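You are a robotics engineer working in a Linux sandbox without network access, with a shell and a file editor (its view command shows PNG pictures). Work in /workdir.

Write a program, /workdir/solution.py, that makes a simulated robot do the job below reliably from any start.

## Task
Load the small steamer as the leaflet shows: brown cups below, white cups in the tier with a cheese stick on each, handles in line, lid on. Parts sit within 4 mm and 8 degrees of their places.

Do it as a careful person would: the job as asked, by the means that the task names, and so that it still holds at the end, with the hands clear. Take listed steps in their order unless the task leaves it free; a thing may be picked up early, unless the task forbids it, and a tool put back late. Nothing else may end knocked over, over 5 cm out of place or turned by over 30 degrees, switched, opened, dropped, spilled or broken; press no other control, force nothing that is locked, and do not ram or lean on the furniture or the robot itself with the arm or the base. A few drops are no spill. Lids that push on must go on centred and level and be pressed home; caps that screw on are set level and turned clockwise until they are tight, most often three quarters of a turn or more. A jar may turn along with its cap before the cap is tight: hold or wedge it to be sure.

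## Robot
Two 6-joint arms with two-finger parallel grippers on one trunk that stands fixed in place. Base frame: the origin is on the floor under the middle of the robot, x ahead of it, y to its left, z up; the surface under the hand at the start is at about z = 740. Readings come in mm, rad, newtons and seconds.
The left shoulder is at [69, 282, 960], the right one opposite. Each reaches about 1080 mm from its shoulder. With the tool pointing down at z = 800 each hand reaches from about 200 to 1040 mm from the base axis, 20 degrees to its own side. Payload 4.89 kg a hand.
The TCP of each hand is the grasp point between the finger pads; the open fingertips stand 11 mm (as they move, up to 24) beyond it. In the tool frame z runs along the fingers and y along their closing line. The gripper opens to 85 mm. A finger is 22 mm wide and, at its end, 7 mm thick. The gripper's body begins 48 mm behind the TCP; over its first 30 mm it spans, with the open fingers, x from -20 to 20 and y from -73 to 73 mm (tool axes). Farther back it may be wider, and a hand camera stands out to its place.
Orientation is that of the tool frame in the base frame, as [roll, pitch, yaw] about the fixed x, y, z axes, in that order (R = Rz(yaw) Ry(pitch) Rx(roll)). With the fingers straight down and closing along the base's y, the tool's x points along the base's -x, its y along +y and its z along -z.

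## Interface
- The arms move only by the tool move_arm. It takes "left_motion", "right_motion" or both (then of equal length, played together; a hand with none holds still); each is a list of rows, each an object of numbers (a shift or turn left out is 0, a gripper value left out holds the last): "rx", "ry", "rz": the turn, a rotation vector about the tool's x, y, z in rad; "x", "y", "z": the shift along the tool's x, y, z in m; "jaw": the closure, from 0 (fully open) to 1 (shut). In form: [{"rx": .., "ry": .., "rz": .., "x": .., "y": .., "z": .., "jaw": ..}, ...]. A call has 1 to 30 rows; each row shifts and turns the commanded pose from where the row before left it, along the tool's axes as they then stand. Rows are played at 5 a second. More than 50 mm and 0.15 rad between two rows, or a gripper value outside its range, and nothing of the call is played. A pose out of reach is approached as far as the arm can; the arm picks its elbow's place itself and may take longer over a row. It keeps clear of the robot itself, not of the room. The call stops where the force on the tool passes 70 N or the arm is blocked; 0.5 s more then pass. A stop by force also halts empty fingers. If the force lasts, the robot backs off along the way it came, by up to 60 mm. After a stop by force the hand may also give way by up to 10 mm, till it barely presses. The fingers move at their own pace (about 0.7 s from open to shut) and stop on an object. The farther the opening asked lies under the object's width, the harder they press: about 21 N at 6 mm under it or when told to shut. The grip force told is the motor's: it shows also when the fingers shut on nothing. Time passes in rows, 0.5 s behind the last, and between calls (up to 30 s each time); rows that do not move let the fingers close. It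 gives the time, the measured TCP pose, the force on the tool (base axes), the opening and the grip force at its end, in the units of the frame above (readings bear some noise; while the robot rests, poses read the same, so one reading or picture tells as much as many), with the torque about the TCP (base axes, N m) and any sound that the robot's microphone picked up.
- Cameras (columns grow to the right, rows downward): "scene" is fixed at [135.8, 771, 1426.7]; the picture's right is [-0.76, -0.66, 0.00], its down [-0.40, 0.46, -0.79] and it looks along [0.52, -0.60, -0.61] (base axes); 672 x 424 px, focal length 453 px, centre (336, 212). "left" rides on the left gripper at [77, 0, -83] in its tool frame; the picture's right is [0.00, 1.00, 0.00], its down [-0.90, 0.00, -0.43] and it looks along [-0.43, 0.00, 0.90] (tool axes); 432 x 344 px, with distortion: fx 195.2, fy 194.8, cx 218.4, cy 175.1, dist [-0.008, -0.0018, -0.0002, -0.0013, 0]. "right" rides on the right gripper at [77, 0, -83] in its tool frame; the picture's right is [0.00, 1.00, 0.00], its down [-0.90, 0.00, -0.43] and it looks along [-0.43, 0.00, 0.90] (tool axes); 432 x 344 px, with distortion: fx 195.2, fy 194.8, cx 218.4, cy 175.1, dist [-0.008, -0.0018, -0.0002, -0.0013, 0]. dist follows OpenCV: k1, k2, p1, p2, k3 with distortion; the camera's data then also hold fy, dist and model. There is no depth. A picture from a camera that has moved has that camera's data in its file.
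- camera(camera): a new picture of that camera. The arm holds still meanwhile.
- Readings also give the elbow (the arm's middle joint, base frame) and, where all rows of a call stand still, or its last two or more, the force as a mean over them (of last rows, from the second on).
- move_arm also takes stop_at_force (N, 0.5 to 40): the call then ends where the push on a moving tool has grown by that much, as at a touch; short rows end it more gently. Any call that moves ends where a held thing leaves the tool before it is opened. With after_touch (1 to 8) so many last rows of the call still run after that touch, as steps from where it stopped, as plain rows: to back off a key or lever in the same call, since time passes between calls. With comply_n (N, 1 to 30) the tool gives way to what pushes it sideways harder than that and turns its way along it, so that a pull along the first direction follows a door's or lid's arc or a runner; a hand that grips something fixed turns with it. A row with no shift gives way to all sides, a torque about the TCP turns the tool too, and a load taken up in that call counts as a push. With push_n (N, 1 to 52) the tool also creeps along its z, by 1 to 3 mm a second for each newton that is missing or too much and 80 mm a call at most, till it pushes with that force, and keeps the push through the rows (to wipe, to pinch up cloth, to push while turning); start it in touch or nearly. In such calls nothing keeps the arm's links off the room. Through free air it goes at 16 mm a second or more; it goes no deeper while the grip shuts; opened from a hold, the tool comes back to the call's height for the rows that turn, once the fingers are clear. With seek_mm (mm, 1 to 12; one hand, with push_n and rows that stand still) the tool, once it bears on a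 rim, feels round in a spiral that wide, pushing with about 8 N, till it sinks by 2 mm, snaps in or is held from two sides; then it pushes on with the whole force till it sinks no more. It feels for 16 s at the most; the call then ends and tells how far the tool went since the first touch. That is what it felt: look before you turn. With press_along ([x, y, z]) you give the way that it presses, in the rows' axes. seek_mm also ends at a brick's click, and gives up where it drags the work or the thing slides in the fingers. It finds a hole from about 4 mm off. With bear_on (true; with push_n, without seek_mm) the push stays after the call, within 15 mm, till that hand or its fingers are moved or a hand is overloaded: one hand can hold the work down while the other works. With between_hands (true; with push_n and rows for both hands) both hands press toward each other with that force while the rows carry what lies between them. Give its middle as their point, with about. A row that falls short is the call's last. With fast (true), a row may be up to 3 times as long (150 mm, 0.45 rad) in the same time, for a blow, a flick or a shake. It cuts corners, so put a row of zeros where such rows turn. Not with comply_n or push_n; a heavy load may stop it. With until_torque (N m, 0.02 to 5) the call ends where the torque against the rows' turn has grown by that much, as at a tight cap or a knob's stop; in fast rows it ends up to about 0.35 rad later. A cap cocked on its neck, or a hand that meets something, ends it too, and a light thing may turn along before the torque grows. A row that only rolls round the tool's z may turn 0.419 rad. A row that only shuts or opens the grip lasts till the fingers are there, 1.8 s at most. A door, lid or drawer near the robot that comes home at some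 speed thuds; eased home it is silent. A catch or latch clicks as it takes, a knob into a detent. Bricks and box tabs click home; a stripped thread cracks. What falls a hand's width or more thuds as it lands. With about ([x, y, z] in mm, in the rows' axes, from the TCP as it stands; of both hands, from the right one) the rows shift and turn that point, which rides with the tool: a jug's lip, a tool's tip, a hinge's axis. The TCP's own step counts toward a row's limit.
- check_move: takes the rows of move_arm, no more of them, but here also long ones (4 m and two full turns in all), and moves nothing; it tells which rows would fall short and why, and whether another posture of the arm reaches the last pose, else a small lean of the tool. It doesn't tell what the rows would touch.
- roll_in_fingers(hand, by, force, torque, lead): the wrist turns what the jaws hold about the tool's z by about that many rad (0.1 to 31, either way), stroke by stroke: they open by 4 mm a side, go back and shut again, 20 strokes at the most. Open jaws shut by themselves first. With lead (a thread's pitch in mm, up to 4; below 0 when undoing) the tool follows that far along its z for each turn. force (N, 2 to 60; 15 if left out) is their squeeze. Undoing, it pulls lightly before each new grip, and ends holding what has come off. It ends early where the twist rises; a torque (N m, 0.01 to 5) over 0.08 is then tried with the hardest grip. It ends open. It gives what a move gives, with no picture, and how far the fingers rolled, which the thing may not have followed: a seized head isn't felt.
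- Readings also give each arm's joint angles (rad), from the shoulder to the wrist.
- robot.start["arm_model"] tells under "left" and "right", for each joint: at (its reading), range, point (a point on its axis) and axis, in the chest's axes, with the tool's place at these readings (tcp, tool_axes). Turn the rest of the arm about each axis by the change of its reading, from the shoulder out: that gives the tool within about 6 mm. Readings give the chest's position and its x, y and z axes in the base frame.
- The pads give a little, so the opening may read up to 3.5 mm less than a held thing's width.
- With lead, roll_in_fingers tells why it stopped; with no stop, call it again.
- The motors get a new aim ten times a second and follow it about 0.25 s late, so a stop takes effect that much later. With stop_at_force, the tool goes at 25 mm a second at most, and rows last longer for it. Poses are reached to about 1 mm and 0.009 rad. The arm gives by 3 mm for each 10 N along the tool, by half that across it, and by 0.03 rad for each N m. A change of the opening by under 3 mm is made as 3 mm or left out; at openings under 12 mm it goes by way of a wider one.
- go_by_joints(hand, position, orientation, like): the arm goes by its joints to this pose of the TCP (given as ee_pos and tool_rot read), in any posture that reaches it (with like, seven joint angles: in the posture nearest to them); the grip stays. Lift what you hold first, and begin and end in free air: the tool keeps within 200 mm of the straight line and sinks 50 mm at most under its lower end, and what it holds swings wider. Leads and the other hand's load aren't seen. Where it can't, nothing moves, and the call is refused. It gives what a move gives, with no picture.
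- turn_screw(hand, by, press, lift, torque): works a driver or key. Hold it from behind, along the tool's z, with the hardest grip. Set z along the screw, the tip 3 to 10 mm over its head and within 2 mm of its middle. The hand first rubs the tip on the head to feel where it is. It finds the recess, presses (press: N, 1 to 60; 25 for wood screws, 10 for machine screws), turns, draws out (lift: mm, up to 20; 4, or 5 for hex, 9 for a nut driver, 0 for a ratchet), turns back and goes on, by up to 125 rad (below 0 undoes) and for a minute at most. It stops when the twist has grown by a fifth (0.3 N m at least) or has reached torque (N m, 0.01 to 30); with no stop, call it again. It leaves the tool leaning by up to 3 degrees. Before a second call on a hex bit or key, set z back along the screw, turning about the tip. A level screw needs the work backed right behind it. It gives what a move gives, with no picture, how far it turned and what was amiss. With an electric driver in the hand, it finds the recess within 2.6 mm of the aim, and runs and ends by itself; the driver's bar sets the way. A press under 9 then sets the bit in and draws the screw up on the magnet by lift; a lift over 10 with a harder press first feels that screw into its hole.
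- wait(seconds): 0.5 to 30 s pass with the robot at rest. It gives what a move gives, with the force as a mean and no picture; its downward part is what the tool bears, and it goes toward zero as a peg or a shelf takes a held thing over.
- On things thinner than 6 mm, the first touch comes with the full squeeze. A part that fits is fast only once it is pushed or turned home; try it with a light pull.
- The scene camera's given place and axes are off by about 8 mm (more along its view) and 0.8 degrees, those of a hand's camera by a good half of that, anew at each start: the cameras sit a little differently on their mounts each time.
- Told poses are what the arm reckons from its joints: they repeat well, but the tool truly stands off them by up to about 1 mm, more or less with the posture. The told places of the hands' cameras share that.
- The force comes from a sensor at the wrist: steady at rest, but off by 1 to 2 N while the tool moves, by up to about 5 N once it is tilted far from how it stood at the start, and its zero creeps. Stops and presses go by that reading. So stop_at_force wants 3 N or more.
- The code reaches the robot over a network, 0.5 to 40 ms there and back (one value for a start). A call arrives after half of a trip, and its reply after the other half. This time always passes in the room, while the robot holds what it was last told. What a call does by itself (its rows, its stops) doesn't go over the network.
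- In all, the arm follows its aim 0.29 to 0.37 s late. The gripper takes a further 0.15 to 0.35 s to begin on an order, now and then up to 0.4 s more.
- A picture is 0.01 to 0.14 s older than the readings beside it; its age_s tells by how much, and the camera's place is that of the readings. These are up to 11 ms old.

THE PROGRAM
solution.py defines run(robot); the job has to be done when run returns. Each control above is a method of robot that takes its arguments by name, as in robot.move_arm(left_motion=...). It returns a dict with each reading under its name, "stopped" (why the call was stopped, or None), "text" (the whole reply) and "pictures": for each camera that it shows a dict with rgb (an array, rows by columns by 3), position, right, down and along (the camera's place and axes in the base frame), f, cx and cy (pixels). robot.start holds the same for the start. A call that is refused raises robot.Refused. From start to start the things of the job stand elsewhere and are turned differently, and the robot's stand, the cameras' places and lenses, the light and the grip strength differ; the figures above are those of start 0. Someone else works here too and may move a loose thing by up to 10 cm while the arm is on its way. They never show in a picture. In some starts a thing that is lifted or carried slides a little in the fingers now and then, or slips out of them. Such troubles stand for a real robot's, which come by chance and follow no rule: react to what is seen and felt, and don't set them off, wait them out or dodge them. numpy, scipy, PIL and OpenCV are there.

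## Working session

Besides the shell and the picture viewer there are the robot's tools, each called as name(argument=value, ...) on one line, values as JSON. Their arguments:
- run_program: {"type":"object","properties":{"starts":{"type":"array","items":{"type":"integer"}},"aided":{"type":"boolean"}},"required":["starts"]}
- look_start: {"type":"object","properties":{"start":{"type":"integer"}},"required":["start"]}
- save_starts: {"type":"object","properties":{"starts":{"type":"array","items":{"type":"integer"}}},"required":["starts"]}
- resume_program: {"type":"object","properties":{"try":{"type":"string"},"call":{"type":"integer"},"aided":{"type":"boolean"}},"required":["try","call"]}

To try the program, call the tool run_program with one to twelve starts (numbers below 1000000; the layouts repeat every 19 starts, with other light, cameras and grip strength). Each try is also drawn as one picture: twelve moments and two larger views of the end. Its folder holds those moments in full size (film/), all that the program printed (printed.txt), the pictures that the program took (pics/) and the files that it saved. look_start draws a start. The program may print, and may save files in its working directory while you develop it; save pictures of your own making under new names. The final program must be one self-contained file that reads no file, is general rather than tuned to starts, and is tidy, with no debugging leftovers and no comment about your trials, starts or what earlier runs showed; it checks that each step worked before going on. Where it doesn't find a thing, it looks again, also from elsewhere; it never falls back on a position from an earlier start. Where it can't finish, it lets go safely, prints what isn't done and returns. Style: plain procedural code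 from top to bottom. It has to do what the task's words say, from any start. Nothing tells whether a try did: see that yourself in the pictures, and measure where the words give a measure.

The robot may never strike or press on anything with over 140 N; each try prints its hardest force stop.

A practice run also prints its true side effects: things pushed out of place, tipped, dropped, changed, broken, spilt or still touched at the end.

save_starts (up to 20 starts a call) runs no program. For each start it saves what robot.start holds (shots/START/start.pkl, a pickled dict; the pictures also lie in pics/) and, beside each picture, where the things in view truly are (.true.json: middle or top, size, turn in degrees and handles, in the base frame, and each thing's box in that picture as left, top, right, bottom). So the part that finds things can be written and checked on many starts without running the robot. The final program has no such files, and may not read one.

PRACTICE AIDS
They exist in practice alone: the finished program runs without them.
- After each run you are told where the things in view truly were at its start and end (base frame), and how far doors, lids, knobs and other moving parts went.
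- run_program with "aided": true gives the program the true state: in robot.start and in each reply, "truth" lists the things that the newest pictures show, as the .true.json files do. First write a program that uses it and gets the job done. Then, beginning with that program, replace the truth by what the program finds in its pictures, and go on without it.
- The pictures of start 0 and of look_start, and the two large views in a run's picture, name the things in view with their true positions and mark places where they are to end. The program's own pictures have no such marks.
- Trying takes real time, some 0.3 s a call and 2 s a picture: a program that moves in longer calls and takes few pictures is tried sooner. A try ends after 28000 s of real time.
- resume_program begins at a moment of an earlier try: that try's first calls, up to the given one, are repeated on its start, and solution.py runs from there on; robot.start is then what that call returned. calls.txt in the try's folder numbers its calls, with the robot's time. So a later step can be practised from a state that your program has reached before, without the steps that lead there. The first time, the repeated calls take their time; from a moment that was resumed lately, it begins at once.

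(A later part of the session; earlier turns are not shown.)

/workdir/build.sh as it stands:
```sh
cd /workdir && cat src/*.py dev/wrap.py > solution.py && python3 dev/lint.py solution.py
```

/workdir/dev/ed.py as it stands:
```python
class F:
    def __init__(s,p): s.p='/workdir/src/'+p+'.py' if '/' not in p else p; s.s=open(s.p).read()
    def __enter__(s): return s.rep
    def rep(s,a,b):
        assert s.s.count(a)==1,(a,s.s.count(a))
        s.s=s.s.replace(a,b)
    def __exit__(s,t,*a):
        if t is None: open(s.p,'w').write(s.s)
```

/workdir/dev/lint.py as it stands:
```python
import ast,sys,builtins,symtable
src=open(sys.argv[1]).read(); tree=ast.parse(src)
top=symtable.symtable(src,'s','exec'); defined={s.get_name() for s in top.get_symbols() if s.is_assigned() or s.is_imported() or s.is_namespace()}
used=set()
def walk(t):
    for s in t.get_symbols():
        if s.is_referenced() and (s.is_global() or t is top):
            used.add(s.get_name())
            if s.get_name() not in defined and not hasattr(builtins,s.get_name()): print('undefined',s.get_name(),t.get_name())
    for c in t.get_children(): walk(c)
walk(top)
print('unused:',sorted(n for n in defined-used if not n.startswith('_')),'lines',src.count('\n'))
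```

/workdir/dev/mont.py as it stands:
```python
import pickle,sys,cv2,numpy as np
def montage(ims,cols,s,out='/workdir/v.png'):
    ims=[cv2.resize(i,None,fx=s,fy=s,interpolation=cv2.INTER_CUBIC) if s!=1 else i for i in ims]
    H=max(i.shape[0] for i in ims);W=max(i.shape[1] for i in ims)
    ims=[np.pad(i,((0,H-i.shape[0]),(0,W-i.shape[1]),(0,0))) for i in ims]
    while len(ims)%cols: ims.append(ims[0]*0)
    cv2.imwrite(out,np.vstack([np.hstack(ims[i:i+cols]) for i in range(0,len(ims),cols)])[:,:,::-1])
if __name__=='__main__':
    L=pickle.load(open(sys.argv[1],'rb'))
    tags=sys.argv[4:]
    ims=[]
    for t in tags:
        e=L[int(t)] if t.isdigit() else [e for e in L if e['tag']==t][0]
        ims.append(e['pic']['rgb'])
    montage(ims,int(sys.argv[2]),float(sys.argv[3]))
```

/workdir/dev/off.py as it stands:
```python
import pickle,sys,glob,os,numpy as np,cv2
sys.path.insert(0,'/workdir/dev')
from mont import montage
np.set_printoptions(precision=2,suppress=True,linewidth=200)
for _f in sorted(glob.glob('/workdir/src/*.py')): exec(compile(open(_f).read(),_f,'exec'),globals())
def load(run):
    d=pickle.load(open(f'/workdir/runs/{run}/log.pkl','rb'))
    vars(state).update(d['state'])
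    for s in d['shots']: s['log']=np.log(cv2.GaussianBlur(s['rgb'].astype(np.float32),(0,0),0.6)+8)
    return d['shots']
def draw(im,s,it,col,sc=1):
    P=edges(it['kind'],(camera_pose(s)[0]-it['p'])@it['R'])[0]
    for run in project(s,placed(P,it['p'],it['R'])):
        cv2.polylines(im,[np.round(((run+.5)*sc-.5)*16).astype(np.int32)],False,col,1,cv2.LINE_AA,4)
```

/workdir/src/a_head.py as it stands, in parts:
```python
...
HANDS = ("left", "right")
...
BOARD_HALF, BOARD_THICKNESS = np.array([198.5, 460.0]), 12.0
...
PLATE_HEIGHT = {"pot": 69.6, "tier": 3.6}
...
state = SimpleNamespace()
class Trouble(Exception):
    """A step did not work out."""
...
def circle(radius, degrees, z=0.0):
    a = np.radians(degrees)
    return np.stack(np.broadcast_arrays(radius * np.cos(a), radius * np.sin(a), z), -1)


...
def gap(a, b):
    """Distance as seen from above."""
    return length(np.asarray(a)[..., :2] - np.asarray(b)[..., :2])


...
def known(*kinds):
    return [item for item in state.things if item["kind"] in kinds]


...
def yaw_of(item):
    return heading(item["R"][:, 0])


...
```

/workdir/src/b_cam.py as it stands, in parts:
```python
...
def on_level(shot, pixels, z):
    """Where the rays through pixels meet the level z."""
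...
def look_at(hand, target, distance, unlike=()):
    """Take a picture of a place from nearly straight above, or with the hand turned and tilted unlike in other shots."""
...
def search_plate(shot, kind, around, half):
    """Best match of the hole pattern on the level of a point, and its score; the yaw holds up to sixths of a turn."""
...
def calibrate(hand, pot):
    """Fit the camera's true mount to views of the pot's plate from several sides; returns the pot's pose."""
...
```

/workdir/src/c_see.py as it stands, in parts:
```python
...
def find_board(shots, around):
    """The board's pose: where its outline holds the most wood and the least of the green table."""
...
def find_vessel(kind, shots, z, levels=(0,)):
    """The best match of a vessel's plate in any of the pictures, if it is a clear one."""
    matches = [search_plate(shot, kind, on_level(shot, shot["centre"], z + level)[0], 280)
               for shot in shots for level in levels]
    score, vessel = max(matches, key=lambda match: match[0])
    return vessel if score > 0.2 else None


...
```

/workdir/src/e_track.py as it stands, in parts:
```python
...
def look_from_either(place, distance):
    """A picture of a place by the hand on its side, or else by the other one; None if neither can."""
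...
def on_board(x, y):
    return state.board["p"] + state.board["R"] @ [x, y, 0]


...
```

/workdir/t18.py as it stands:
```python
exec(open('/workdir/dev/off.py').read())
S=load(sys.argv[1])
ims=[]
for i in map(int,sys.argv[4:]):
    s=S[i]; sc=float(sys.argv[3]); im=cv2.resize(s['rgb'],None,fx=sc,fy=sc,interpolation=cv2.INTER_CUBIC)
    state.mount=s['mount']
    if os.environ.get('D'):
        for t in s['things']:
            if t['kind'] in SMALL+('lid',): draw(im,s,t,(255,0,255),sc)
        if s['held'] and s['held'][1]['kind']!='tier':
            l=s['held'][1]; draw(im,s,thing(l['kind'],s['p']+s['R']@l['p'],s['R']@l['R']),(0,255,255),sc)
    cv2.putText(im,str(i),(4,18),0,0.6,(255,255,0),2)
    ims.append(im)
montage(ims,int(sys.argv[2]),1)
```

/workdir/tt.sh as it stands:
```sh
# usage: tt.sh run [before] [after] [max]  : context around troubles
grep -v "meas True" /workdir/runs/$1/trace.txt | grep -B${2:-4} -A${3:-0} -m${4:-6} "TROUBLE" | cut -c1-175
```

run_program(starts=[7,8,9,11], aided=true)

```text
start 7: the program ran to its end; ended at 810 s after 421 calls; force stops 0; side effects: none; picture: runs/018_start7/film.png
truly, at the start (base frame, mm): small steamer pot middle [826.0, 78.0, 814.0], turned -90.0 degrees; small steamer tier middle [829.0, 393.0, 785.0], turned -68.0 degrees; small steamer lid middle [829.0, -227.0, 806.0], turned -90.0 degrees; brown batter cup middle [601.0, 323.0, 767.0], turned -90.0 degrees; white batter cup middle [573.0, -170.0, 767.0], turned -42.0 degrees; cheese stick middle [636.0, 244.0, 757.0], turned -50.0 degrees; brown batter cup middle [569.0, 411.0, 767.0], turned -104.0 degrees; white batter cup middle [601.0, -247.0, 767.0], turned -90.0 degrees; cheese stick middle [664.0, 172.0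, 757.0], turned -156.0 degrees; brown batter cup middle [601.0, 483.0, 767.0], turned -90.0 degrees; white batter cup middle [567.0, -348.0, 767.0], turned -47.0 degrees; cheese stick middle [675.0, -178.0, 757.0], turned 6.0 degrees; brown batter cup middle [679.0, 323.0, 767.0], turned -90.0 degrees; white batter cup middle [675.0, -119.0, 767.0], turned 72.0 degrees; cheese stick middle [588.0, 163.0, 757.0], turned -7.0 degrees; brown batter cup middle [679.0, 403.0, 767.0], turned -90.0 degrees
truly, at the end (base frame, mm): small steamer pot middle [826.0, 78.0, 814.0], turned -90.0 degrees; small steamer tier middle [827.0, 77.0, 900.0], turned -90.0 degrees; small steamer lid middle [828.0, 78.0, 978.0], turned -75.0 degrees; white batter cup middle [827.0, 17.0, 886.0], turned -57.0 degrees; cheese stick middle [828.0, 137.0, 901.0], turned -90.0 degrees; white batter cup middle [879.0, 108.0, 886.0], turned -67.0 degrees; cheese stick middle [776.0, 47.0, 901.0], turned -150.0 degrees; white batter cup middle [774.0, 108.0, 886.0], turned -159.0 degrees; white batter cup middle [827.0, 138.0, 886.0], turned 64.0 degrees; cheese stick middle [878.0, 49.0, 901.0], turned -30.0 degrees; white batter cup middle [879.0, 47.0, 886.0], turned 97.0 degrees; cheese stick middle [877.0, 108.0, 901.0], turned -150.0 degrees; white batter cup middle [775.0, 47.0, 886.0], turned -120.0 degrees; cheese stick middle [827.0, 17.0, 901.0], turned 90.0 degrees; purple puto pack middle [746.0, -635.0, 762.0], turned 3.0 degrees; white puto pack middle [746.0, -730.0, 762.0], turned -2.0 degrees
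Trouble: the brown cup is not where it was.
cpu 69.5

start 8: the program ran to its end; ended at 805 s after 412 calls; force stops 0; side effects: none; picture: runs/018_start8/film.png
truly, at the start (base frame, mm): small steamer pot middle [776.0, 78.0, 814.0], turned -90.0 degrees; small steamer tier middle [779.0, 393.0, 785.0], turned -68.0 degrees; small steamer lid middle [776.0, -248.0, 806.0], turned -178.0 degrees; brown batter cup middle [551.0, 323.0, 767.0], turned -90.0 degrees; white batter cup middle [515.0, 46.0, 767.0], turned 60.0 degrees; cheese stick middle [561.0, 174.0, 757.0], turned -41.0 degrees; brown batter cup middle [551.0, 403.0, 767.0], turned -90.0 degrees; white batter cup middle [551.0, -247.0, 767.0], turned -90.0 degrees; cheese stick middle [555.0, 273.0, 757.0], turned -130.0 degrees; brown batter cup middle [551.0, 483.0, 767.0], turned -90.0 degrees; white batter cup middle [515.0, -51.0, 767.0], turned 47.0 degrees; cheese stick middle [576.0, -26.0, 757.0], turned -118.0 degrees; brown batter cup middle [629.0, 323.0, 767.0], turned -90.0 degrees; white batter cup middle [591.0, -160.0, 767.0], turned 165.0 degrees; cheese stick middle [609.0, 52.0, 757.0], turned 172.0 degrees; brown batter cup middle [629.0, 403.0, 767.0], turned -90.0 degrees
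truly, at the end (base frame, mm): small steamer pot middle [776.0, 78.0, 814.0], turned -90.0 degrees; small steamer tier middle [776.0, 77.0, 900.0], turned -90.0 degrees; small steamer lid middle [777.0, 77.0, 978.0], turned -177.0 degrees; white batter cup middle [828.0, 107.0, 886.0], turned 67.0 degrees; cheese stick middle [777.0, 137.0, 901.0], turned -90.0 degrees; white batter cup middle [777.0, 18.0, 886.0], turned -112.0 degrees; cheese stick middle [828.0, 108.0, 901.0], turned -150.0 degrees; white batter cup middle [828.0, 48.0, 886.0], turned 3.0 degrees; cheese stick middle [777.0, 17.0, 901.0], turned -89.0 degrees; brown batter cup middle [828.0, 108.0, 837.0], turned -90.0 degrees; white batter cup middle [776.0, 137.0, 886.0], turned 142.0 degrees; white batter cup middle [724.0, 46.0, 886.0], turned -71.0 degrees; cheese stick middle [725.0, 108.0, 901.0], turned 151.0 degrees; white batter cup middle [724.0, 108.0, 886.0], turned 35.0 degrees; cheese stick middle [828.0, 46.0, 901.0], turned 150.0 degrees; purple puto pack middle [696.0, -635.0, 762.0], turned 3.0 degrees
cpu 69.4

start 9: the program ran to its end; ended at 824 s after 421 calls; force stops 0; side effects: none; picture: runs/018_start9/film.png
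truly, at the start (base frame, mm): small steamer pot middle [926.0, 78.0, 814.0], turned -90.0 degrees; small steamer tier middle [929.0, 393.0, 785.0], turned -68.0 degrees; small steamer lid middle [929.0, -227.0, 806.0], turned -90.0 degrees; brown batter cup middle [704.0, 276.0, 767.0], turned 61.0 degrees; white batter cup middle [701.0, -167.0, 767.0], turned -90.0 degrees; cheese stick middle [723.0, 203.0, 757.0], turned -86.0 degrees; brown batter cup middle [683.0, 396.0, 767.0], turned 51.0 degrees; white batter cup middle [701.0, -247.0, 767.0], turned -90.0 degrees; cheese stick middle [761.0, 172.0, 757.0], turned 29.0 degrees; brown batter cup middle [701.0, 483.0, 767.0], turned -90.0 degrees; white batter cup middle [683.0, -343.0, 767.0], turned 56.0 degrees; cheese stick middle [780.0, -4.0, 757.0], turned 124.0 degrees; brown batter cup middle [779.0, 323.0, 767.0], turned -90.0 degrees; white batter cup middle [779.0, -167.0, 767.0], turned -90.0 degrees; cheese stick middle [778.0, -96.0, 757.0], turned 83.0 degrees; brown batter cup middle [760.0, 78.0, 767.0], turned 176.0 degrees
truly, at the end (base frame, mm): small steamer pot middle [926.0, 78.0, 814.0], turned -90.0 degrees; small steamer tier middle [925.0, 78.0, 900.0], turned -90.0 degrees; small steamer lid middle [926.0, 78.0, 978.0], turned -127.0 degrees; purple puto pack middle [846.0, -635.0, 762.0], turned 3.0 degrees
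Trouble: the brown cup is not where it was.
cpu 70.1

start 11: the program ran to its end; ended at 822 s after 422 calls; force stops 0; side effects: none; picture: runs/018_start11/film.png
truly, at the start (base frame, mm): small steamer pot middle [826.0, -22.0, 814.0], turned -90.0 degrees; small steamer tier middle [829.0, 293.0, 785.0], turned -68.0 degrees; small steamer lid middle [829.0, -327.0, 806.0], turned -90.0 degrees; brown batter cup middle [595.0, 160.0, 767.0], turned -6.0 degrees; white batter cup middle [609.0, -282.0, 767.0], turned 8.0 degrees; cheese stick middle [665.0, 48.0, 757.0], turned -44.0 degrees; brown batter cup middle [566.0, 316.0, 767.0], turned 91.0 degrees; white batter cup middle [616.0, -357.0, 767.0], turned 105.0 degrees; cheese stick middle [594.0, 105.0, 757.0], turned -36.0 degrees; brown batter cup middle [569.0, 403.0, 767.0], turned -153.0 degrees; white batter cup middle [601.0, -450.0, 767.0], turned 123.0 degrees; cheese stick middle [600.0, -183.0, 757.0], turned 162.0 degrees; brown batter cup middle [598.0, 232.0, 767.0], turned 90.0 degrees; white batter cup middle [679.0, -267.0, 767.0], turned -90.0 degrees; cheese stick middle [586.0, -124.0, 757.0], turned 0.0 degrees; brown batter cup middle [679.0, 303.0, 767.0], turned -90.0 degrees
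truly, at the end (base frame, mm): small steamer pot middle [826.0, -22.0, 814.0], turned -90.0 degrees; small steamer tier middle [825.0, -22.0, 900.0], turned -90.0 degrees; small steamer lid middle [825.0, -22.0, 978.0], turned -68.0 degrees; white batter cup middle [774.0, 8.0, 886.0], turned 19.0 degrees; cheese stick middle [774.0, 8.0, 901.0], turned -31.0 degrees; white batter cup middle [826.0, 38.0, 886.0], turned 128.0 degrees; cheese stick middle [878.0, -52.0, 901.0], turned -30.0 degrees; white batter cup middle [877.0, 7.0, 886.0], turned 174.0 degrees; cheese stick middle [826.0, 37.0, 901.0], turned 89.0 degrees; brown batter cup middle [877.0, 8.0, 837.0], turned 97.0 degrees; white batter cup middle [774.0, -52.0, 886.0], turned -45.0 degrees; cheese stick middle [877.0, 7.0, 901.0], turned 30.0 degrees; white batter cup middle [878.0, -53.0, 886.0], turned -128.0 degrees; cheese stick middle [825.0, -82.0, 901.0], turned -90.0 degrees; white batter cup middle [825.0, -83.0, 886.0], turned -75.0 degrees; cheese stick middle [773.0, -52.0, 901.0], turned 30.0 degrees
Trouble: the white cup has slipped out.
cpu 74.0
```

```bash
cd /workdir; sh tt.sh 018_start7 4 7 2; echo; sh tt.sh 018_start9 4 7 2; echo; sh tt.sh 018_start11 3 7 2; grep -h "STOP\|TEXT" runs/018_*/trace.txt | cut -c1-200; grep -h "jaw 1[12]" runs/018_*/trace.txt | awk '{print $5,$7,$8}' | tr '\n' ';'
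```

```text
[ 83 s24 191]   jaw 41.1 -> 41.3 0.1 N z 789.7 F [0.6, 0.0, 0.4]
[ 84 s24 192]   jaw 66.6 -> 67.2 0.0 N z 789.7 F [0.9, -0.2, 0.6]
[ 86 s25 193]   + NEW brown cup [635.7 359.2 752. ] [0.87, 0.88] err[ 0.7 -1.8  0. ] tilt 0/0
[ 86 s25 193]   - GONE brown cup [568.8 411.6 752. ] [0.94, 0.81] err[-66.2  50.6   0. ] tilt 0/0
[ 86 s25 193] TROUBLE the brown cup is not where it was
[ 86 s25 193] RECOVER
[ 89 s26 200]   insp pot [825.6  77.7 821.4] 0 err[-0.4 -0.3  0.3] yaw-0 tilt 0/0 
[ 91 s27 204]   insp tier [828.6 392.3 755.5] 0 err[-0.4 -0.7 -0.1] yaw-0 tilt 0/0 
[ 94 s28 215]   insp lid [ 828.7 -227.7  752. ] 0 err[-0.3 -0.7  0.5] tilt 0/0 
[ 94 s28 215] PICK left brown cup [680.4 482.4 752. ] handicap 0.0 tilt 0 w 48.6
[ 98 s29 223]   item [-2.2  0.8  0. ] brown cup [678.2 483.2 752. ] [0.88, 0.84] err[-0.8 80.2  0. ] tilt 0/0 
[101 s29 231]   jaw 41.1 -> 48.0 23.9 N z 789.7 F [1.0, -0.4, 0.5]

[ 47 s18 125]   item [-0.4  1.8  0. ] brown cup [682.7 395.5 752. ] [0.75, 0.92] err[-0.3 -0.5  0. ] tilt 0/0 
[ 50 s18 132]   jaw 41.1 -> 41.2 0.1 N z 789.7 F [-0.1, 0.0, 0.7]
[ 51 s18 134]   jaw 66.6 -> 67.3 0.0 N z 789.7 F [0.0, 0.0, 0.6]
[ 53 s19 135]   - GONE brown cup [682.7 395.5 752. ] [0.75, 0.92] err[-66.3  -0.5   0. ] tilt 0/0
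[ 53 s19 135] TROUBLE the brown cup is not where it was
[ 53 s19 135] RECOVER
[ 56 s20 142]   insp pot [926.8  77.6 821.4] 0 err[ 0.8 -0.4  0.3] yaw+0 tilt 0/0 
[ 58 s21 146]   + NEW brown cup [750.4 394.8 752. ] [0.88, 0.87] err[ 1.4 -1.2  0. ] tilt 0/0
[ 58 s21 146]   insp tier [929.7 393.3 755.7] 0 err[0.7 0.3 0.1] yaw+0 tilt 0/0 
[ 61 s22 160]   insp lid [ 928.8 -227.3  752. ] 0 err[-0.2 -0.3  0.5] tilt 0/0 
[ 61 s22 160] PICK left brown cup [701.7 483.3 752. ] handicap 0.1 tilt 25 w 48.6
[ 65 s23 170]   item [-0.9 -0.7  0. ] brown cup [700.9 482.6 752. ] [0.78, 0.91] err[-0.1 -0.4  0. ] tilt 0/0 

[260 s56 517]   item [ 0.  -0.4  0. ] white cup [ 608.5 -282.1  752. ] [0.53, 1.0] err[-0.5 -0.1  0. ] tilt 0/0 
[263 s56 525]   jaw 41.1 -> 49.3 29.9 N z 794.0 F [0.8, -0.6, 0.8]
[264 s56 525]   STOP row 5 (right hand): the held thing left the  [604.7, -283.2, 879.6] [-0.2, -0.8, -0.4] 38.3
[264 s56 526] TROUBLE the white cup has slipped out
[264 s56 526] RECOVER
[267 s57 530]   insp lid [ 828.2 -326.   752. ] 0 err[-0.8  1.   0.5] tilt 0/0 
[269 s58 536]   insp tier [825.  -22.2 870.9] 0 err[ 0.  -0.2  0.3] yaw-0 tilt 0/0 GOAL d[-0.5 -0.  -0.2] yaw+0.0
[271 s59 549]   + NEW white cup [ 619.7 -303.5  752. ] [0.51, 1.0] err[-0.3 -0.5  0. ] tilt 0/0
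[271 s59 549] PICK right white cup [ 619.7 -303.5  752. ] handicap 0.3 tilt 5 w 48.6
[273 s60 553]   item [ 0.7 -0.   0. ] white cup [ 620.4 -303.5  752. ] [0.62, 1.0] err[ 0.4 -0.5  0. ] tilt 0/0 
[276 s60 561]   jaw 41.1 -> 49.6 30.5 N z 794.4 F [0.2, -0.4, 0.5]
[264 s56 525]   STOP row 5 (right hand): the held thing left the  [604.7, -283.2, 879.6] [-0.2, -0.8, -0.4] 38.3
11.6 12.8 3.4;11.6 12.8 3.5;11.6 12.8 4.5;11.6 12.8 4.6;11.6 12.8 4.3;11.6 13.3 4.6;11.5 12.7 5.5;11.5 12.7 3.4;11.5 12.7 3.3;11.5 12.7 3.3;11.5 12.7 3.3;11.5 12.7 3.5;11.5 12.9 2.9;11.5 12.9 3.3;11.5 12.9 3.2;11.5 12.9 4.0;11.5 12.9 3.5;11.5 12.9 3.1;11.8 12.8 4.8;11.8 12.8 3.7;11.8 13.3 4.3;11.8 13.3 4.1;11.8 12.8 4.5;
```

run_program(starts=[12,13,14,15], aided=true)

```text
start 12: the program ran to its end; ended at 802 s after 424 calls; force stops 0; side effects: none; picture: runs/019_start12/film.png
truly, at the start (base frame, mm): small steamer pot middle [822.0, -64.0, 814.0], turned -89.0 degrees; small steamer tier middle [821.0, 251.0, 785.0], turned -67.0 degrees; small steamer lid middle [886.0, -349.0, 806.0], turned -7.0 degrees; brown batter cup middle [594.0, 178.0, 767.0], turned -89.0 degrees; white batter cup middle [591.0, -322.0, 767.0], turned -33.0 degrees; cheese stick middle [593.0, 77.0, 757.0], turned 10.0 degrees; brown batter cup middle [566.0, 257.0, 767.0], turned 82.0 degrees; white batter cup middle [654.0, -238.0, 767.0], turned 41.0 degrees; cheese stick middle [642.0, -16.0, 757.0], turned 173.0 degrees; brown batter cup middle [592.0, 338.0, 767.0], turned -89.0 degrees; white batter cup middle [580.0, -476.0, 767.0], turned -134.0 degrees; cheese stick middle [581.0, -231.0, 757.0], turned 45.0 degrees; brown batter cup middle [672.0, 179.0, 767.0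], turned -89.0 degrees; white batter cup middle [678.0, -311.0, 767.0], turned -89.0 degrees; cheese stick middle [590.0, -390.0, 757.0], turned 154.0 degrees; brown batter cup middle [671.0, 259.0, 767.0], turned -89.0 degrees
truly, at the end (base frame, mm): small steamer pot middle [822.0, -64.0, 814.0], turned -89.0 degrees; small steamer tier middle [822.0, -63.0, 900.0], turned -89.0 degrees; small steamer lid middle [823.0, -63.0, 978.0], turned 31.0 degrees; purple puto pack middle [746.0, -785.0, 762.0], turned 3.0 degrees
Trouble: the brown cup is not where it was.
cpu 59.1

start 13: the program ran to its end; ended at 74 s after 28 calls; force stops 0; side effects: none; picture: runs/019_start13/film.png
truly, at the start (base frame, mm): small steamer pot middle [869.0, 80.0, 814.0], turned -90.0 degrees; small steamer tier middle [872.0, 395.0, 785.0], turned -68.0 degrees; small steamer lid middle [873.0, -225.0, 806.0], turned -90.0 degrees; brown batter cup middle [644.0, 325.0, 767.0], turned -90.0 degrees; white batter cup middle [623.0, 47.0, 767.0], turned -83.0 degrees; cheese stick middle [720.0, 143.0, 757.0], turned 163.0 degrees; brown batter cup middle [644.0, 405.0, 767.0], turned -90.0 degrees; white batter cup middle [634.0, -249.0, 767.0], turned 33.0 degrees; cheese stick middle [685.0, 278.0, 757.0], turned -81.0 degrees; brown batter cup middle [623.0, 488.0, 767.0], turned -115.0 degrees; white batter cup middle [645.0, -325.0, 767.0], turned -90.0 degrees; cheese stick middle [660.0, -88.0, 757.0], turned 118.0 degrees; brown batter cup middle [722.0, 325.0, 767.0], turned -90.0 degrees; white batter cup middle [723.0, -165.0, 767.0], turned -90.0 degrees; cheese stick middle [669.0, -14.0, 757.0], turned 90.0 degrees; brown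 batter cup middle [722.0, 405.0, 767.0], turned -90.0 degrees
truly, at the end (base frame, mm): small steamer pot middle [869.0, 80.0, 814.0], turned -90.0 degrees; small steamer tier middle [872.0, 395.0, 785.0], turned -68.0 degrees; small steamer lid middle [873.0, -225.0, 806.0], turned -90.0 degrees; brown batter cup middle [644.0, 325.0, 767.0], turned -90.0 degrees; white batter cup middle [623.0, 47.0, 767.0], turned -83.0 degrees; cheese stick middle [720.0, 143.0, 757.0], turned 163.0 degrees; brown batter cup middle [644.0, 405.0, 767.0], turned -90.0 degrees; white batter cup middle [634.0, -249.0, 767.0], turned 33.0 degrees; cheese stick middle [685.0, 278.0, 757.0], turned -81.0 degrees; brown batter cup middle [623.0, 488.0, 767.0], turned -115.0 degrees; white batter cup middle [645.0, -325.0, 767.0], turned -90.0 degrees; cheese stick middle [660.0, -88.0, 757.0], turned 118.0 degrees; brown batter cup middle [722.0, 325.0, 767.0], turned -90.0 degrees; white batter cup middle [723.0, -165.0, 767.0], turned -90.0 degrees; cheese stick middle [669.0, -14.0, 757.0], turned 90.0 degrees; brown batter cup middle [722.0, 405.0, 767.0], turned -90.0 degrees
Stopped: the right camera does not see the pot's plate well enough. Not done: brown cup, tier, white cup, stick, lid.
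cpu 5.4

start 14: the program ran to its end; ended at 892 s after 454 calls; force stops 0; side effects: none; picture: runs/019_start14/film.png
truly, at the start (base frame, mm): small steamer pot middle [823.0, 56.0, 814.0], turned -88.0 degrees; small steamer tier middle [817.0, 371.0, 785.0], turned -66.0 degrees; small steamer lid middle [835.0, -248.0, 806.0], turned -88.0 degrees; brown batter cup middle [591.0, 295.0, 767.0], turned -88.0 degrees; white batter cup middle [652.0, -40.0, 767.0], turned -160.0 degrees; cheese stick middle [664.0, 103.0, 757.0], turned 50.0 degrees; brown batter cup middle [589.0, 375.0, 767.0], turned -88.0 degrees; white batter cup middle [612.0, -169.0, 767.0], turned 148.0 degrees; cheese stick middle [618.0, 126.0, 757.0], turned -94.0 degrees; brown batter cup middle [587.0, 455.0, 767.0], turned -88.0 degrees; white batter cup middle [584.0, -293.0, 767.0], turned 13.0 degrees; cheese stick middle [583.0, -78.0, 757.0], turned 11.0 degrees; brown batter cup middle [669.0, 297.0, 767.0], turned -88.0 degrees; white batter cup middle [683.0, -193.0, 767.0], turned -88.0 degrees; cheese stick middle [672.0, -141.0, 757.0], turned 133.0 degrees; brown batter cup middle [667.0, 377.0, 767.0], turned -88.0 degrees
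truly, at the end (base frame, mm): small steamer pot middle [823.0, 56.0, 814.0], turned -88.0 degrees; small steamer tier middle [823.0, 56.0, 900.0], turned -89.0 degrees; small steamer lid middle [823.0, 57.0, 978.0], turned -88.0 degrees; white batter cup middle [823.0, -4.0, 886.0], turned 150.0 degrees; cheese stick middle [770.0, 85.0, 901.0], turned -29.0 degrees; brown batter cup middle [825.0, -5.0, 837.0], turned -139.0 degrees; white batter cup middle [822.0, 115.0, 886.0], turned 135.0 degrees; cheese stick middle [772.0, 24.0, 901.0], turned -149.0 degrees; white batter cup middle [873.0, 87.0, 886.0], turned 21.0 degrees; cheese stick middle [824.0, -5.0, 901.0], turned 92.0 degrees; white batter cup middle [874.0, 27.0, 886.0], turned -99.0 degrees; cheese stick middle [822.0, 115.0, 901.0], turned 91.0 degrees; white batter cup middle [772.0, 25.0, 886.0], turned -51.0 degrees; cheese stick middle [875.0, 28.0, 901.0], turned 151.0 degrees; white batter cup middle [771.0, 84.0, 886.0], turned -74.0 degrees; cheese stick middle [873.0, 86.0, 901.0], turned -149.0 degrees
Trouble: the brown cup has slipped out.
Trouble: the white cup has slipped out.
Trouble: the stick has slipped out.
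cpu 73.9

start 15: the program ran to its end; ended at 896 s after 447 calls; force stops 0; side effects: none; picture: runs/019_start15/film.png
truly, at the start (base frame, mm): small steamer pot middle [876.0, 128.0, 814.0], turned -90.0 degrees; small steamer tier middle [879.0, 443.0, 785.0], turned -68.0 degrees; small steamer lid middle [879.0, -177.0, 806.0], turned -90.0 degrees; brown batter cup middle [651.0, 373.0, 767.0], turned -90.0 degrees; white batter cup middle [634.0, -129.0, 767.0], turned 78.0 degrees; cheese stick middle [661.0, 169.0, 757.0], turned 67.0 degrees; brown batter cup middle [651.0, 453.0, 767.0], turned -90.0 degrees; white batter cup middle [651.0, -197.0, 767.0], turned -90.0 degrees; cheese stick middle [664.0, 305.0, 757.0], turned -87.0 degrees; brown batter cup middle [613.0, 557.0, 767.0], turned 127.0 degrees; white batter cup middle [651.0, -277.0, 767.0], turned -90.0 degrees; cheese stick middle [725.0, 38.0, 757.0], turned 129.0 degrees; brown batter cup middle [729.0, 373.0, 767.0], turned -90.0 degrees; white batter cup middle [651.0, 82.0, 767.0], turned -160.0 degrees; cheese stick middle [647.0, -4.0, 757.0], turned 174.0 degrees; brown batter cup middle [729.0, 453.0, 767.0], turned -90.0 degrees
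truly, at the end (base frame, mm): small steamer pot middle [876.0, 128.0, 814.0], turned -90.0 degrees; small steamer tier middle [876.0, 127.0, 900.0], turned -90.0 degrees; small steamer lid middle [877.0, 128.0, 978.0], turned -67.0 degrees; white batter cup middle [928.0, 97.0, 886.0], turned 138.0 degrees; white batter cup middle [876.0, 188.0, 886.0], turned -111.0 degrees; cheese stick middle [928.0, 157.0, 901.0], turned -150.0 degrees; white batter cup middle [876.0, 67.0, 886.0], turned -128.0 degrees; cheese stick middle [876.0, 67.0, 901.0], turned 90.0 degrees; white batter cup middle [927.0, 158.0, 886.0], turned -167.0 degrees; cheese stick middle [927.0, 97.0, 901.0], turned 150.0 degrees; white batter cup middle [824.0, 158.0, 886.0], turned 89.0 degrees; cheese stick middle [823.0, 98.0, 901.0], turned -150.0 degrees; white batter cup middle [824.0, 98.0, 886.0], turned -37.0 degrees; cheese stick middle [877.0, 188.0, 901.0], turned -90.0 degrees; purple puto pack middle [796.0, -585.0, 762.0], turned 3.0 degrees; white puto pack middle [796.0, -680.0, 762.0], turned -2.0 degrees
Trouble: the brown cup was not gripped.
Trouble: the stick has slipped out.
cpu 60.5
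```

```bash
cd /workdir; rm -f v.png; python3 t18.py 019_start13 4 0.9 0 1 2 3 4 5 6 7 8 9 10; python3 - <<'E'
exec(open('/workdir/dev/off.py').read())
S=load('019_start13')
print(state.things, state.board)
for s in S[:2]:
    for level in (-16,-8,0,8,16):
        sc,v=search_plate(s,'pot',on_level(s,s['centre'],821.6+level)[0],280); print(s['hand'],level,round(sc,3),v['p'],round(yaw_of(v)))
E
```

```text
[{'kind': 'pot', 'p': array([861.77,  82.07, 837.6 ]), 'R': array([[ 0.87, -0.5 ,  0.  ],
       [ 0.5 ,  0.87,  0.  ],
       [ 0.  ,  0.  ,  1.  ]])}] {'kind': 'board', 'p': array([795.77,  90.07, 752.  ]), 'R': array([[1., 0., 0.],
       [0., 1., 0.],
       [0., 0., 1.]])}
left -16 0.202 [853.45 373.97 805.6 ] 42
left -8 0.162 [851.78 370.68 813.6 ] 42
left 0 0.339 [867.61  77.39 821.6 ] 30
left 8 0.732 [864.69  80.35 829.6 ] 30
left 16 0.781 [861.77  82.07 837.6 ] 30
right -16 0.367 [867.04  93.43 805.6 ] 30
right -8 0.603 [864.12  88.   813.6 ] 30
right 0 0.61 [861.2   81.32 821.6 ] 30
right 8 0.349 [859.53  74.63 829.6 ] 30
right 16 0.112 [857.86  66.7  837.6 ] 30
```

View /workdir/v.png

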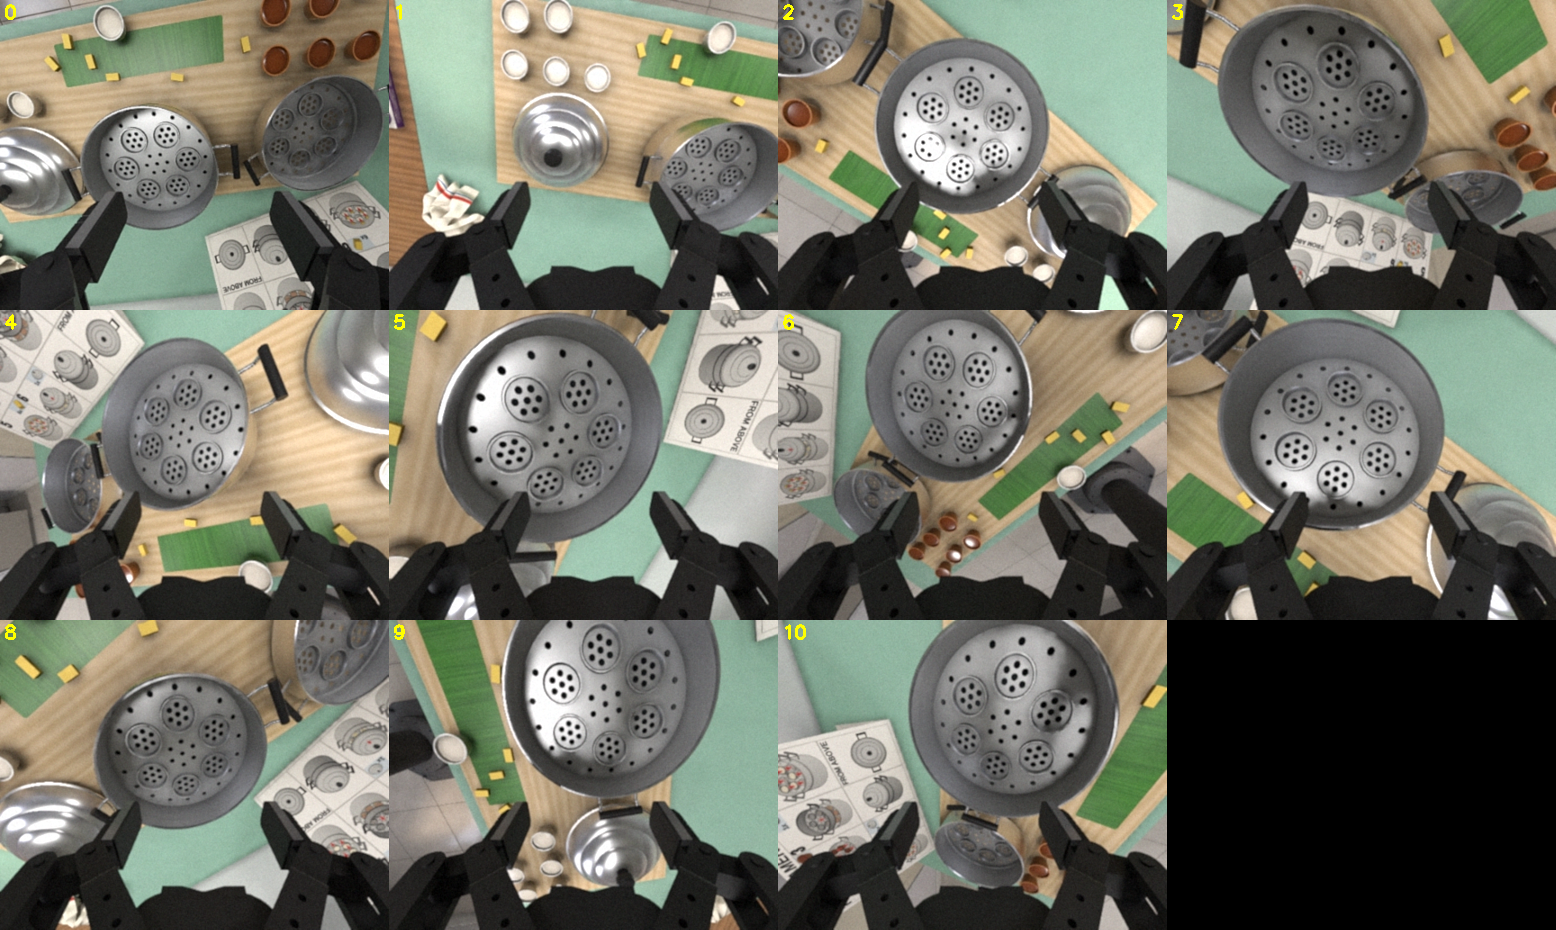

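```bash
cd /workdir; python3 - <<'E'
import sys; sys.path.insert(0,'/workdir/dev')
from ed import F
with F('b_cam') as rep:
    rep('plate["p"] + dz * Z, 25) for dz in (-10, -5, 0, 5, 10)]','plate["p"] + dz * Z, 35) for dz in range(-20, 21, 5)]')
    rep("def calibrate(hand, pot):","def calibrate(hand, pot, attempt):")
    rep("circle(40, 137 * number), distance, shots)","circle(40, 137 * number + 60 * attempt), distance, shots)")
with F('c_see') as rep:
    rep("    return vessel if score > 0.2 else None","    return dict(vessel, p=np.append(vessel[\"p\"][:2], z)) if score > {\"pot\": 0.33, \"tier\": 0.2}[kind] else None")
with F('f_job') as rep:
    rep('''def take_stock():
    """Calibrate the cameras on the pot, and find the board and everything on it."""
    shots = [look_at(hand, np.array([800.0, y, state.board["p"][2]]), 400) for hand, y in zip(HANDS, (170, -170))]
    pot = find_vessel("pot", shots, state.board["p"][2] + PLATE_HEIGHT["pot"], (-16, -8, 0, 8, 16))
    if pot is None:
        raise Trouble("the pot is not to be seen")
    state.things.append(pot)
    state.board = find_board(shots, np.append(pot["p"][:2], state.board["p"][2]))
    for hand in HANDS[::-1]:
        pot.update(calibrate(hand, pot))
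    survey = [look_from_either(on_board(-100, y), 350) for y in (345, 115, -115, -345)]
    shots += survey
    state.board = find_board(shots, state.board["p"])
''','''def find_pot():
    """Find the pot and calibrate both cameras on it; returns the pictures that were taken from high up."""
    shots, level = [], state.board["p"][2]
    for attempt, x in enumerate((800, 680, 920)):
        shots += filter(None, [look_from_either(np.array([x, y, level]), 400) for y in (170, -170)])
        pot = find_vessel("pot", shots[-2:], level + PLATE_HEIGHT["pot"], range(-24, 25, 8))
        if pot:
            state.things = [pot]
            state.board = find_board(shots, np.append(pot["p"][:2], level))
            try:
                for hand in HANDS[::-1]:
                    pot.update(calibrate(hand, pot, attempt))
                return shots
            except Trouble as trouble:
                print(f"Trouble: {trouble}.")
    raise Trouble("the pot is not to be seen well enough")


def take_stock():
    """Find the board and everything on it."""
    shots = find_pot()
    state.board["p"][2] = known("pot")[0]["p"][2] - PLATE_HEIGHT["pot"]
    state.table = state.board["p"][2] - BOARD_THICKNESS
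    survey = list(filter(None, [look_from_either(on_board(-100, y), 350) for y in (345, 115, -115, -345)]))
    shots += survey
    state.board = find_board(shots, state.board["p"])
''')
E
sh build.sh; python3 - <<'E'
exec(open('/workdir/dev/off.py').read())
for f in sorted(glob.glob('/workdir/runs/01[6-9]_*')):
    S=load(os.path.basename(f)); state.mount=S[0]['mount']
    m=[search_plate(s,'pot',on_level(s,s['centre'],821.6+l)[0],280) for s in S[:2] for l in range(-24,25,8)]
    pot=known('pot')[0]
    good=max(sc for sc,v in m if gap(v['p'],pot['p'])<40); bad=max([sc for sc,v in m if gap(v['p'],pot['p'])>40]+[0])
    print(f[-11:],round(good,2),round(bad,2),pot['p'],flush=True)
E
```

```text
unused: [] lines 1666
/016_start2 0.79 0.15 [872.53 -62.83 821.96]
/016_start4 0.74 0.16 [871.45  78.28 821.49]
/016_start5 0.78 0.23 [747.24 -10.88 822.59]
/016_start6 0.66 0.21 [876.66 -21.11 821.29]
017_start10 0.69 0.1 [925.66  78.   821.38]
/017_start7 0.81 0.15 [826.65  77.3  822.03]
/017_start8 0.78 0 [775.93  78.09 822.03]
/017_start9 0.68 0 [926.22  77.66 821.42]
018_start11 0.76 0.17 [825.96 -22.3  821.71]
/018_start7 0.81 0.16 [826.32  77.15 821.15]
/018_start8 0.78 0.18 [775.22  77.07 821.2 ]
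/018_start9 0.7 0.17 [926.55  78.03 822.41]
019_start12 0.73 0.2 [823.14 -62.98 821.38]
019_start13 0.78 0.2 [861.77  82.07 837.6 ]
019_start14 0.82 0.22 [823.48  56.17 821.32]
019_start15 0.81 0.16 [875.22 127.33 821.92]
```

run_program(starts=[13,16,17,18], aided=true)

```text
start 13: the program ran to its end; ended at 813 s after 422 calls; force stops 0; side effects: none; picture: runs/020_start13/film.png
truly, at the start (base frame, mm): small steamer pot middle [869.0, 80.0, 814.0], turned -90.0 degrees; small steamer tier middle [872.0, 395.0, 785.0], turned -68.0 degrees; small steamer lid middle [873.0, -225.0, 806.0], turned -90.0 degrees; brown batter cup middle [644.0, 325.0, 767.0], turned -90.0 degrees; white batter cup middle [623.0, 47.0, 767.0], turned -83.0 degrees; cheese stick middle [720.0, 143.0, 757.0], turned 163.0 degrees; brown batter cup middle [644.0, 405.0, 767.0], turned -90.0 degrees; white batter cup middle [634.0, -249.0, 767.0], turned 33.0 degrees; cheese stick middle [685.0, 278.0, 757.0], turned -81.0 degrees; brown batter cup middle [623.0, 488.0, 767.0], turned -115.0 degrees; white batter cup middle [645.0, -325.0, 767.0], turned -90.0 degrees; cheese stick middle [660.0, -88.0, 757.0], turned 118.0 degrees; brown batter cup middle [722.0, 325.0, 767.0], turned -90.0 degrees; white batter cup middle [723.0, -165.0, 767.0], turned -90.0 degrees; cheese stick middle [669.0, -14.0, 757.0], turned 90.0 degrees; brown batter cup middle [722.0, 405.0, 767.0], turned -90.0 degrees
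truly, at the end (base frame, mm): small steamer pot middle [869.0, 80.0, 814.0], turned -90.0 degrees; small steamer tier middle [869.0, 81.0, 900.0], turned -89.0 degrees; small steamer lid middle [868.0, 80.0, 978.0], turned -134.0 degrees; purple puto pack middle [796.0, -635.0, 762.0], turned 3.0 degrees; white puto pack middle [796.0, -730.0, 762.0], turned -2.0 degrees
Trouble: the stick was not gripped.
cpu 58.1

start 16: the program ran to its end; ended at 916 s after 457 calls; force stops 0; side effects: none; picture: runs/020_start16/film.png
truly, at the start (base frame, mm): small steamer pot middle [876.0, 28.0, 814.0], turned -90.0 degrees; small steamer tier middle [879.0, 343.0, 785.0], turned -68.0 degrees; small steamer lid middle [879.0, -277.0, 806.0], turned -90.0 degrees; brown batter cup middle [666.0, 251.0, 767.0], turned -2.0 degrees; white batter cup middle [706.0, -44.0, 767.0], turned 130.0 degrees; cheese stick middle [665.0, 187.0, 757.0], turned -83.0 degrees; brown batter cup middle [651.0, 353.0, 767.0], turned -90.0 degrees; white batter cup middle [615.0, -98.0, 767.0], turned 16.0 degrees; cheese stick middle [732.0, 100.0, 757.0], turned -108.0 degrees; brown batter cup middle [642.0, 442.0, 767.0], turned -85.0 degrees; white batter cup middle [651.0, -377.0, 767.0], turned -90.0 degrees; cheese stick middle [621.0, -167.0, 757.0], turned 155.0 degrees; brown batter cup middle [729.0, 273.0, 767.0], turned -90.0 degrees; white batter cup middle [724.0, -188.0, 767.0], turned 13.0 degrees; cheese stick middle [615.0, 26.0, 757.0], turned 73.0 degrees; brown batter cup middle [729.0, 353.0, 767.0], turned -90.0 degrees
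truly, at the end (base frame, mm): small steamer pot middle [876.0, 28.0, 814.0], turned -90.0 degrees; small steamer tier middle [876.0, 28.0, 900.0], turned -89.0 degrees; small steamer lid middle [877.0, 28.0, 978.0], turned -17.0 degrees; purple puto pack middle [796.0, -685.0, 762.0], turned 3.0 degrees
Trouble: the left hand did not get to [926.  60. 984.]: stopped in row 9 (left hand): the held thing left the tool; the commanded pose is now the measured one.
Trouble: the lid did not go down into its place.
cpu 61.1

start 17: the program ran to its end; ended at 935 s after 449 calls; force stops 0; side effects: none; picture: runs/020_start17/film.png
truly, at the start (base frame, mm): small steamer pot middle [876.0, -72.0, 814.0], turned -90.0 degrees; small steamer tier middle [879.0, 243.0, 785.0], turned -68.0 degrees; small steamer lid middle [970.0, -352.0, 806.0], turned 95.0 degrees; brown batter cup middle [651.0, 173.0, 767.0], turned -90.0 degrees; white batter cup middle [718.0, -240.0, 767.0], turned 42.0 degrees; cheese stick middle [673.0, 53.0, 757.0], turned -86.0 degrees; brown batter cup middle [623.0, 265.0, 767.0], turned -21.0 degrees; white batter cup middle [618.0, -401.0, 767.0], turned 55.0 degrees; cheese stick middle [673.0, 3.0, 757.0], turned -96.0 degrees; brown batter cup middle [634.0, 352.0, 767.0], turned -155.0 degrees; white batter cup middle [651.0, -477.0, 767.0], turned -90.0 degrees; cheese stick middle [727.0, -90.0, 757.0], turned 140.0 degrees; brown batter cup middle [671.0, 104.0, 767.0], turned -106.0 degrees; white batter cup middle [616.0, -251.0, 767.0], turned 91.0 degrees; cheese stick middle [632.0, -35.0, 757.0], turned 4.0 degrees; brown batter cup middle [729.0, 253.0, 767.0], turned -90.0 degrees
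truly, at the end (base frame, mm): small steamer pot middle [876.0, -72.0, 814.0], turned -90.0 degrees; small steamer tier middle [876.0, -72.0, 900.0], turned -90.0 degrees; small steamer lid middle [877.0, -71.0, 978.0], turned 117.0 degrees
Trouble: the stick has slipped out.
Trouble: the lid is not where it was.
cpu 63.1

start 18: the program ran to its end; ended at 863 s after 454 calls; force stops 0; side effects: none; picture: runs/020_start18/film.png
truly, at the start (base frame, mm): small steamer pot middle [876.0, 78.0, 814.0], turned -90.0 degrees; small steamer tier middle [879.0, 393.0, 785.0], turned -68.0 degrees; small steamer lid middle [879.0, -227.0, 806.0], turned -90.0 degrees; brown batter cup middle [651.0, 323.0, 767.0], turned -90.0 degrees; white batter cup middle [620.0, -193.0, 767.0], turned -177.0 degrees; cheese stick middle [674.0, 245.0, 757.0], turned -15.0 degrees; brown batter cup middle [619.0, 399.0, 767.0], turned -48.0 degrees; white batter cup middle [722.0, -170.0, 767.0], turned -54.0 degrees; cheese stick middle [723.0, 165.0, 757.0], turned -39.0 degrees; brown batter cup middle [619.0, 491.0, 767.0], turned 70.0 degrees; white batter cup middle [712.0, -84.0, 767.0], turned 40.0 degrees; cheese stick middle [625.0, 4.0, 757.0], turned 133.0 degrees; brown batter cup middle [729.0, 323.0, 767.0], turned -90.0 degrees; white batter cup middle [723.0, 40.0, 767.0], turned -88.0 degrees; cheese stick middle [613.0, 91.0, 757.0], turned 160.0 degrees; brown batter cup middle [729.0, 403.0, 767.0], turned -90.0 degrees
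truly, at the end (base frame, mm): small steamer pot middle [876.0, 78.0, 814.0], turned -90.0 degrees; small steamer tier middle [875.0, 78.0, 900.0], turned -89.0 degrees; small steamer lid middle [876.0, 78.0, 978.0], turned -97.0 degrees; white batter cup middle [929.0, 50.0, 886.0], turned -113.0 degrees; cheese stick middle [929.0, 49.0, 901.0], turned -29.0 degrees; brown batter cup middle [928.0, 46.0, 837.0], turned -100.0 degrees; white batter cup middle [823.0, 107.0, 886.0], turned 179.0 degrees; cheese stick middle [825.0, 107.0, 901.0], turned -29.0 degrees; white batter cup middle [928.0, 109.0, 886.0], turned 17.0 degrees; cheese stick middle [928.0, 109.0, 901.0], turned -149.0 degrees; white batter cup middle [823.0, 48.0, 886.0], turned -120.0 degrees; cheese stick middle [877.0, 19.0, 901.0], turned 91.0 degrees; white batter cup middle [875.0, 138.0, 886.0], turned 67.0 degrees; cheese stick middle [823.0, 47.0, 901.0], turned 31.0 degrees; white batter cup middle [875.0, 19.0, 886.0], turned -53.0 degrees; cheese stick middle [874.0, 138.0, 901.0], turned 91.0 degrees
Trouble: a stick is missing.
Trouble: the stick has slipped out.
cpu 68.5
```

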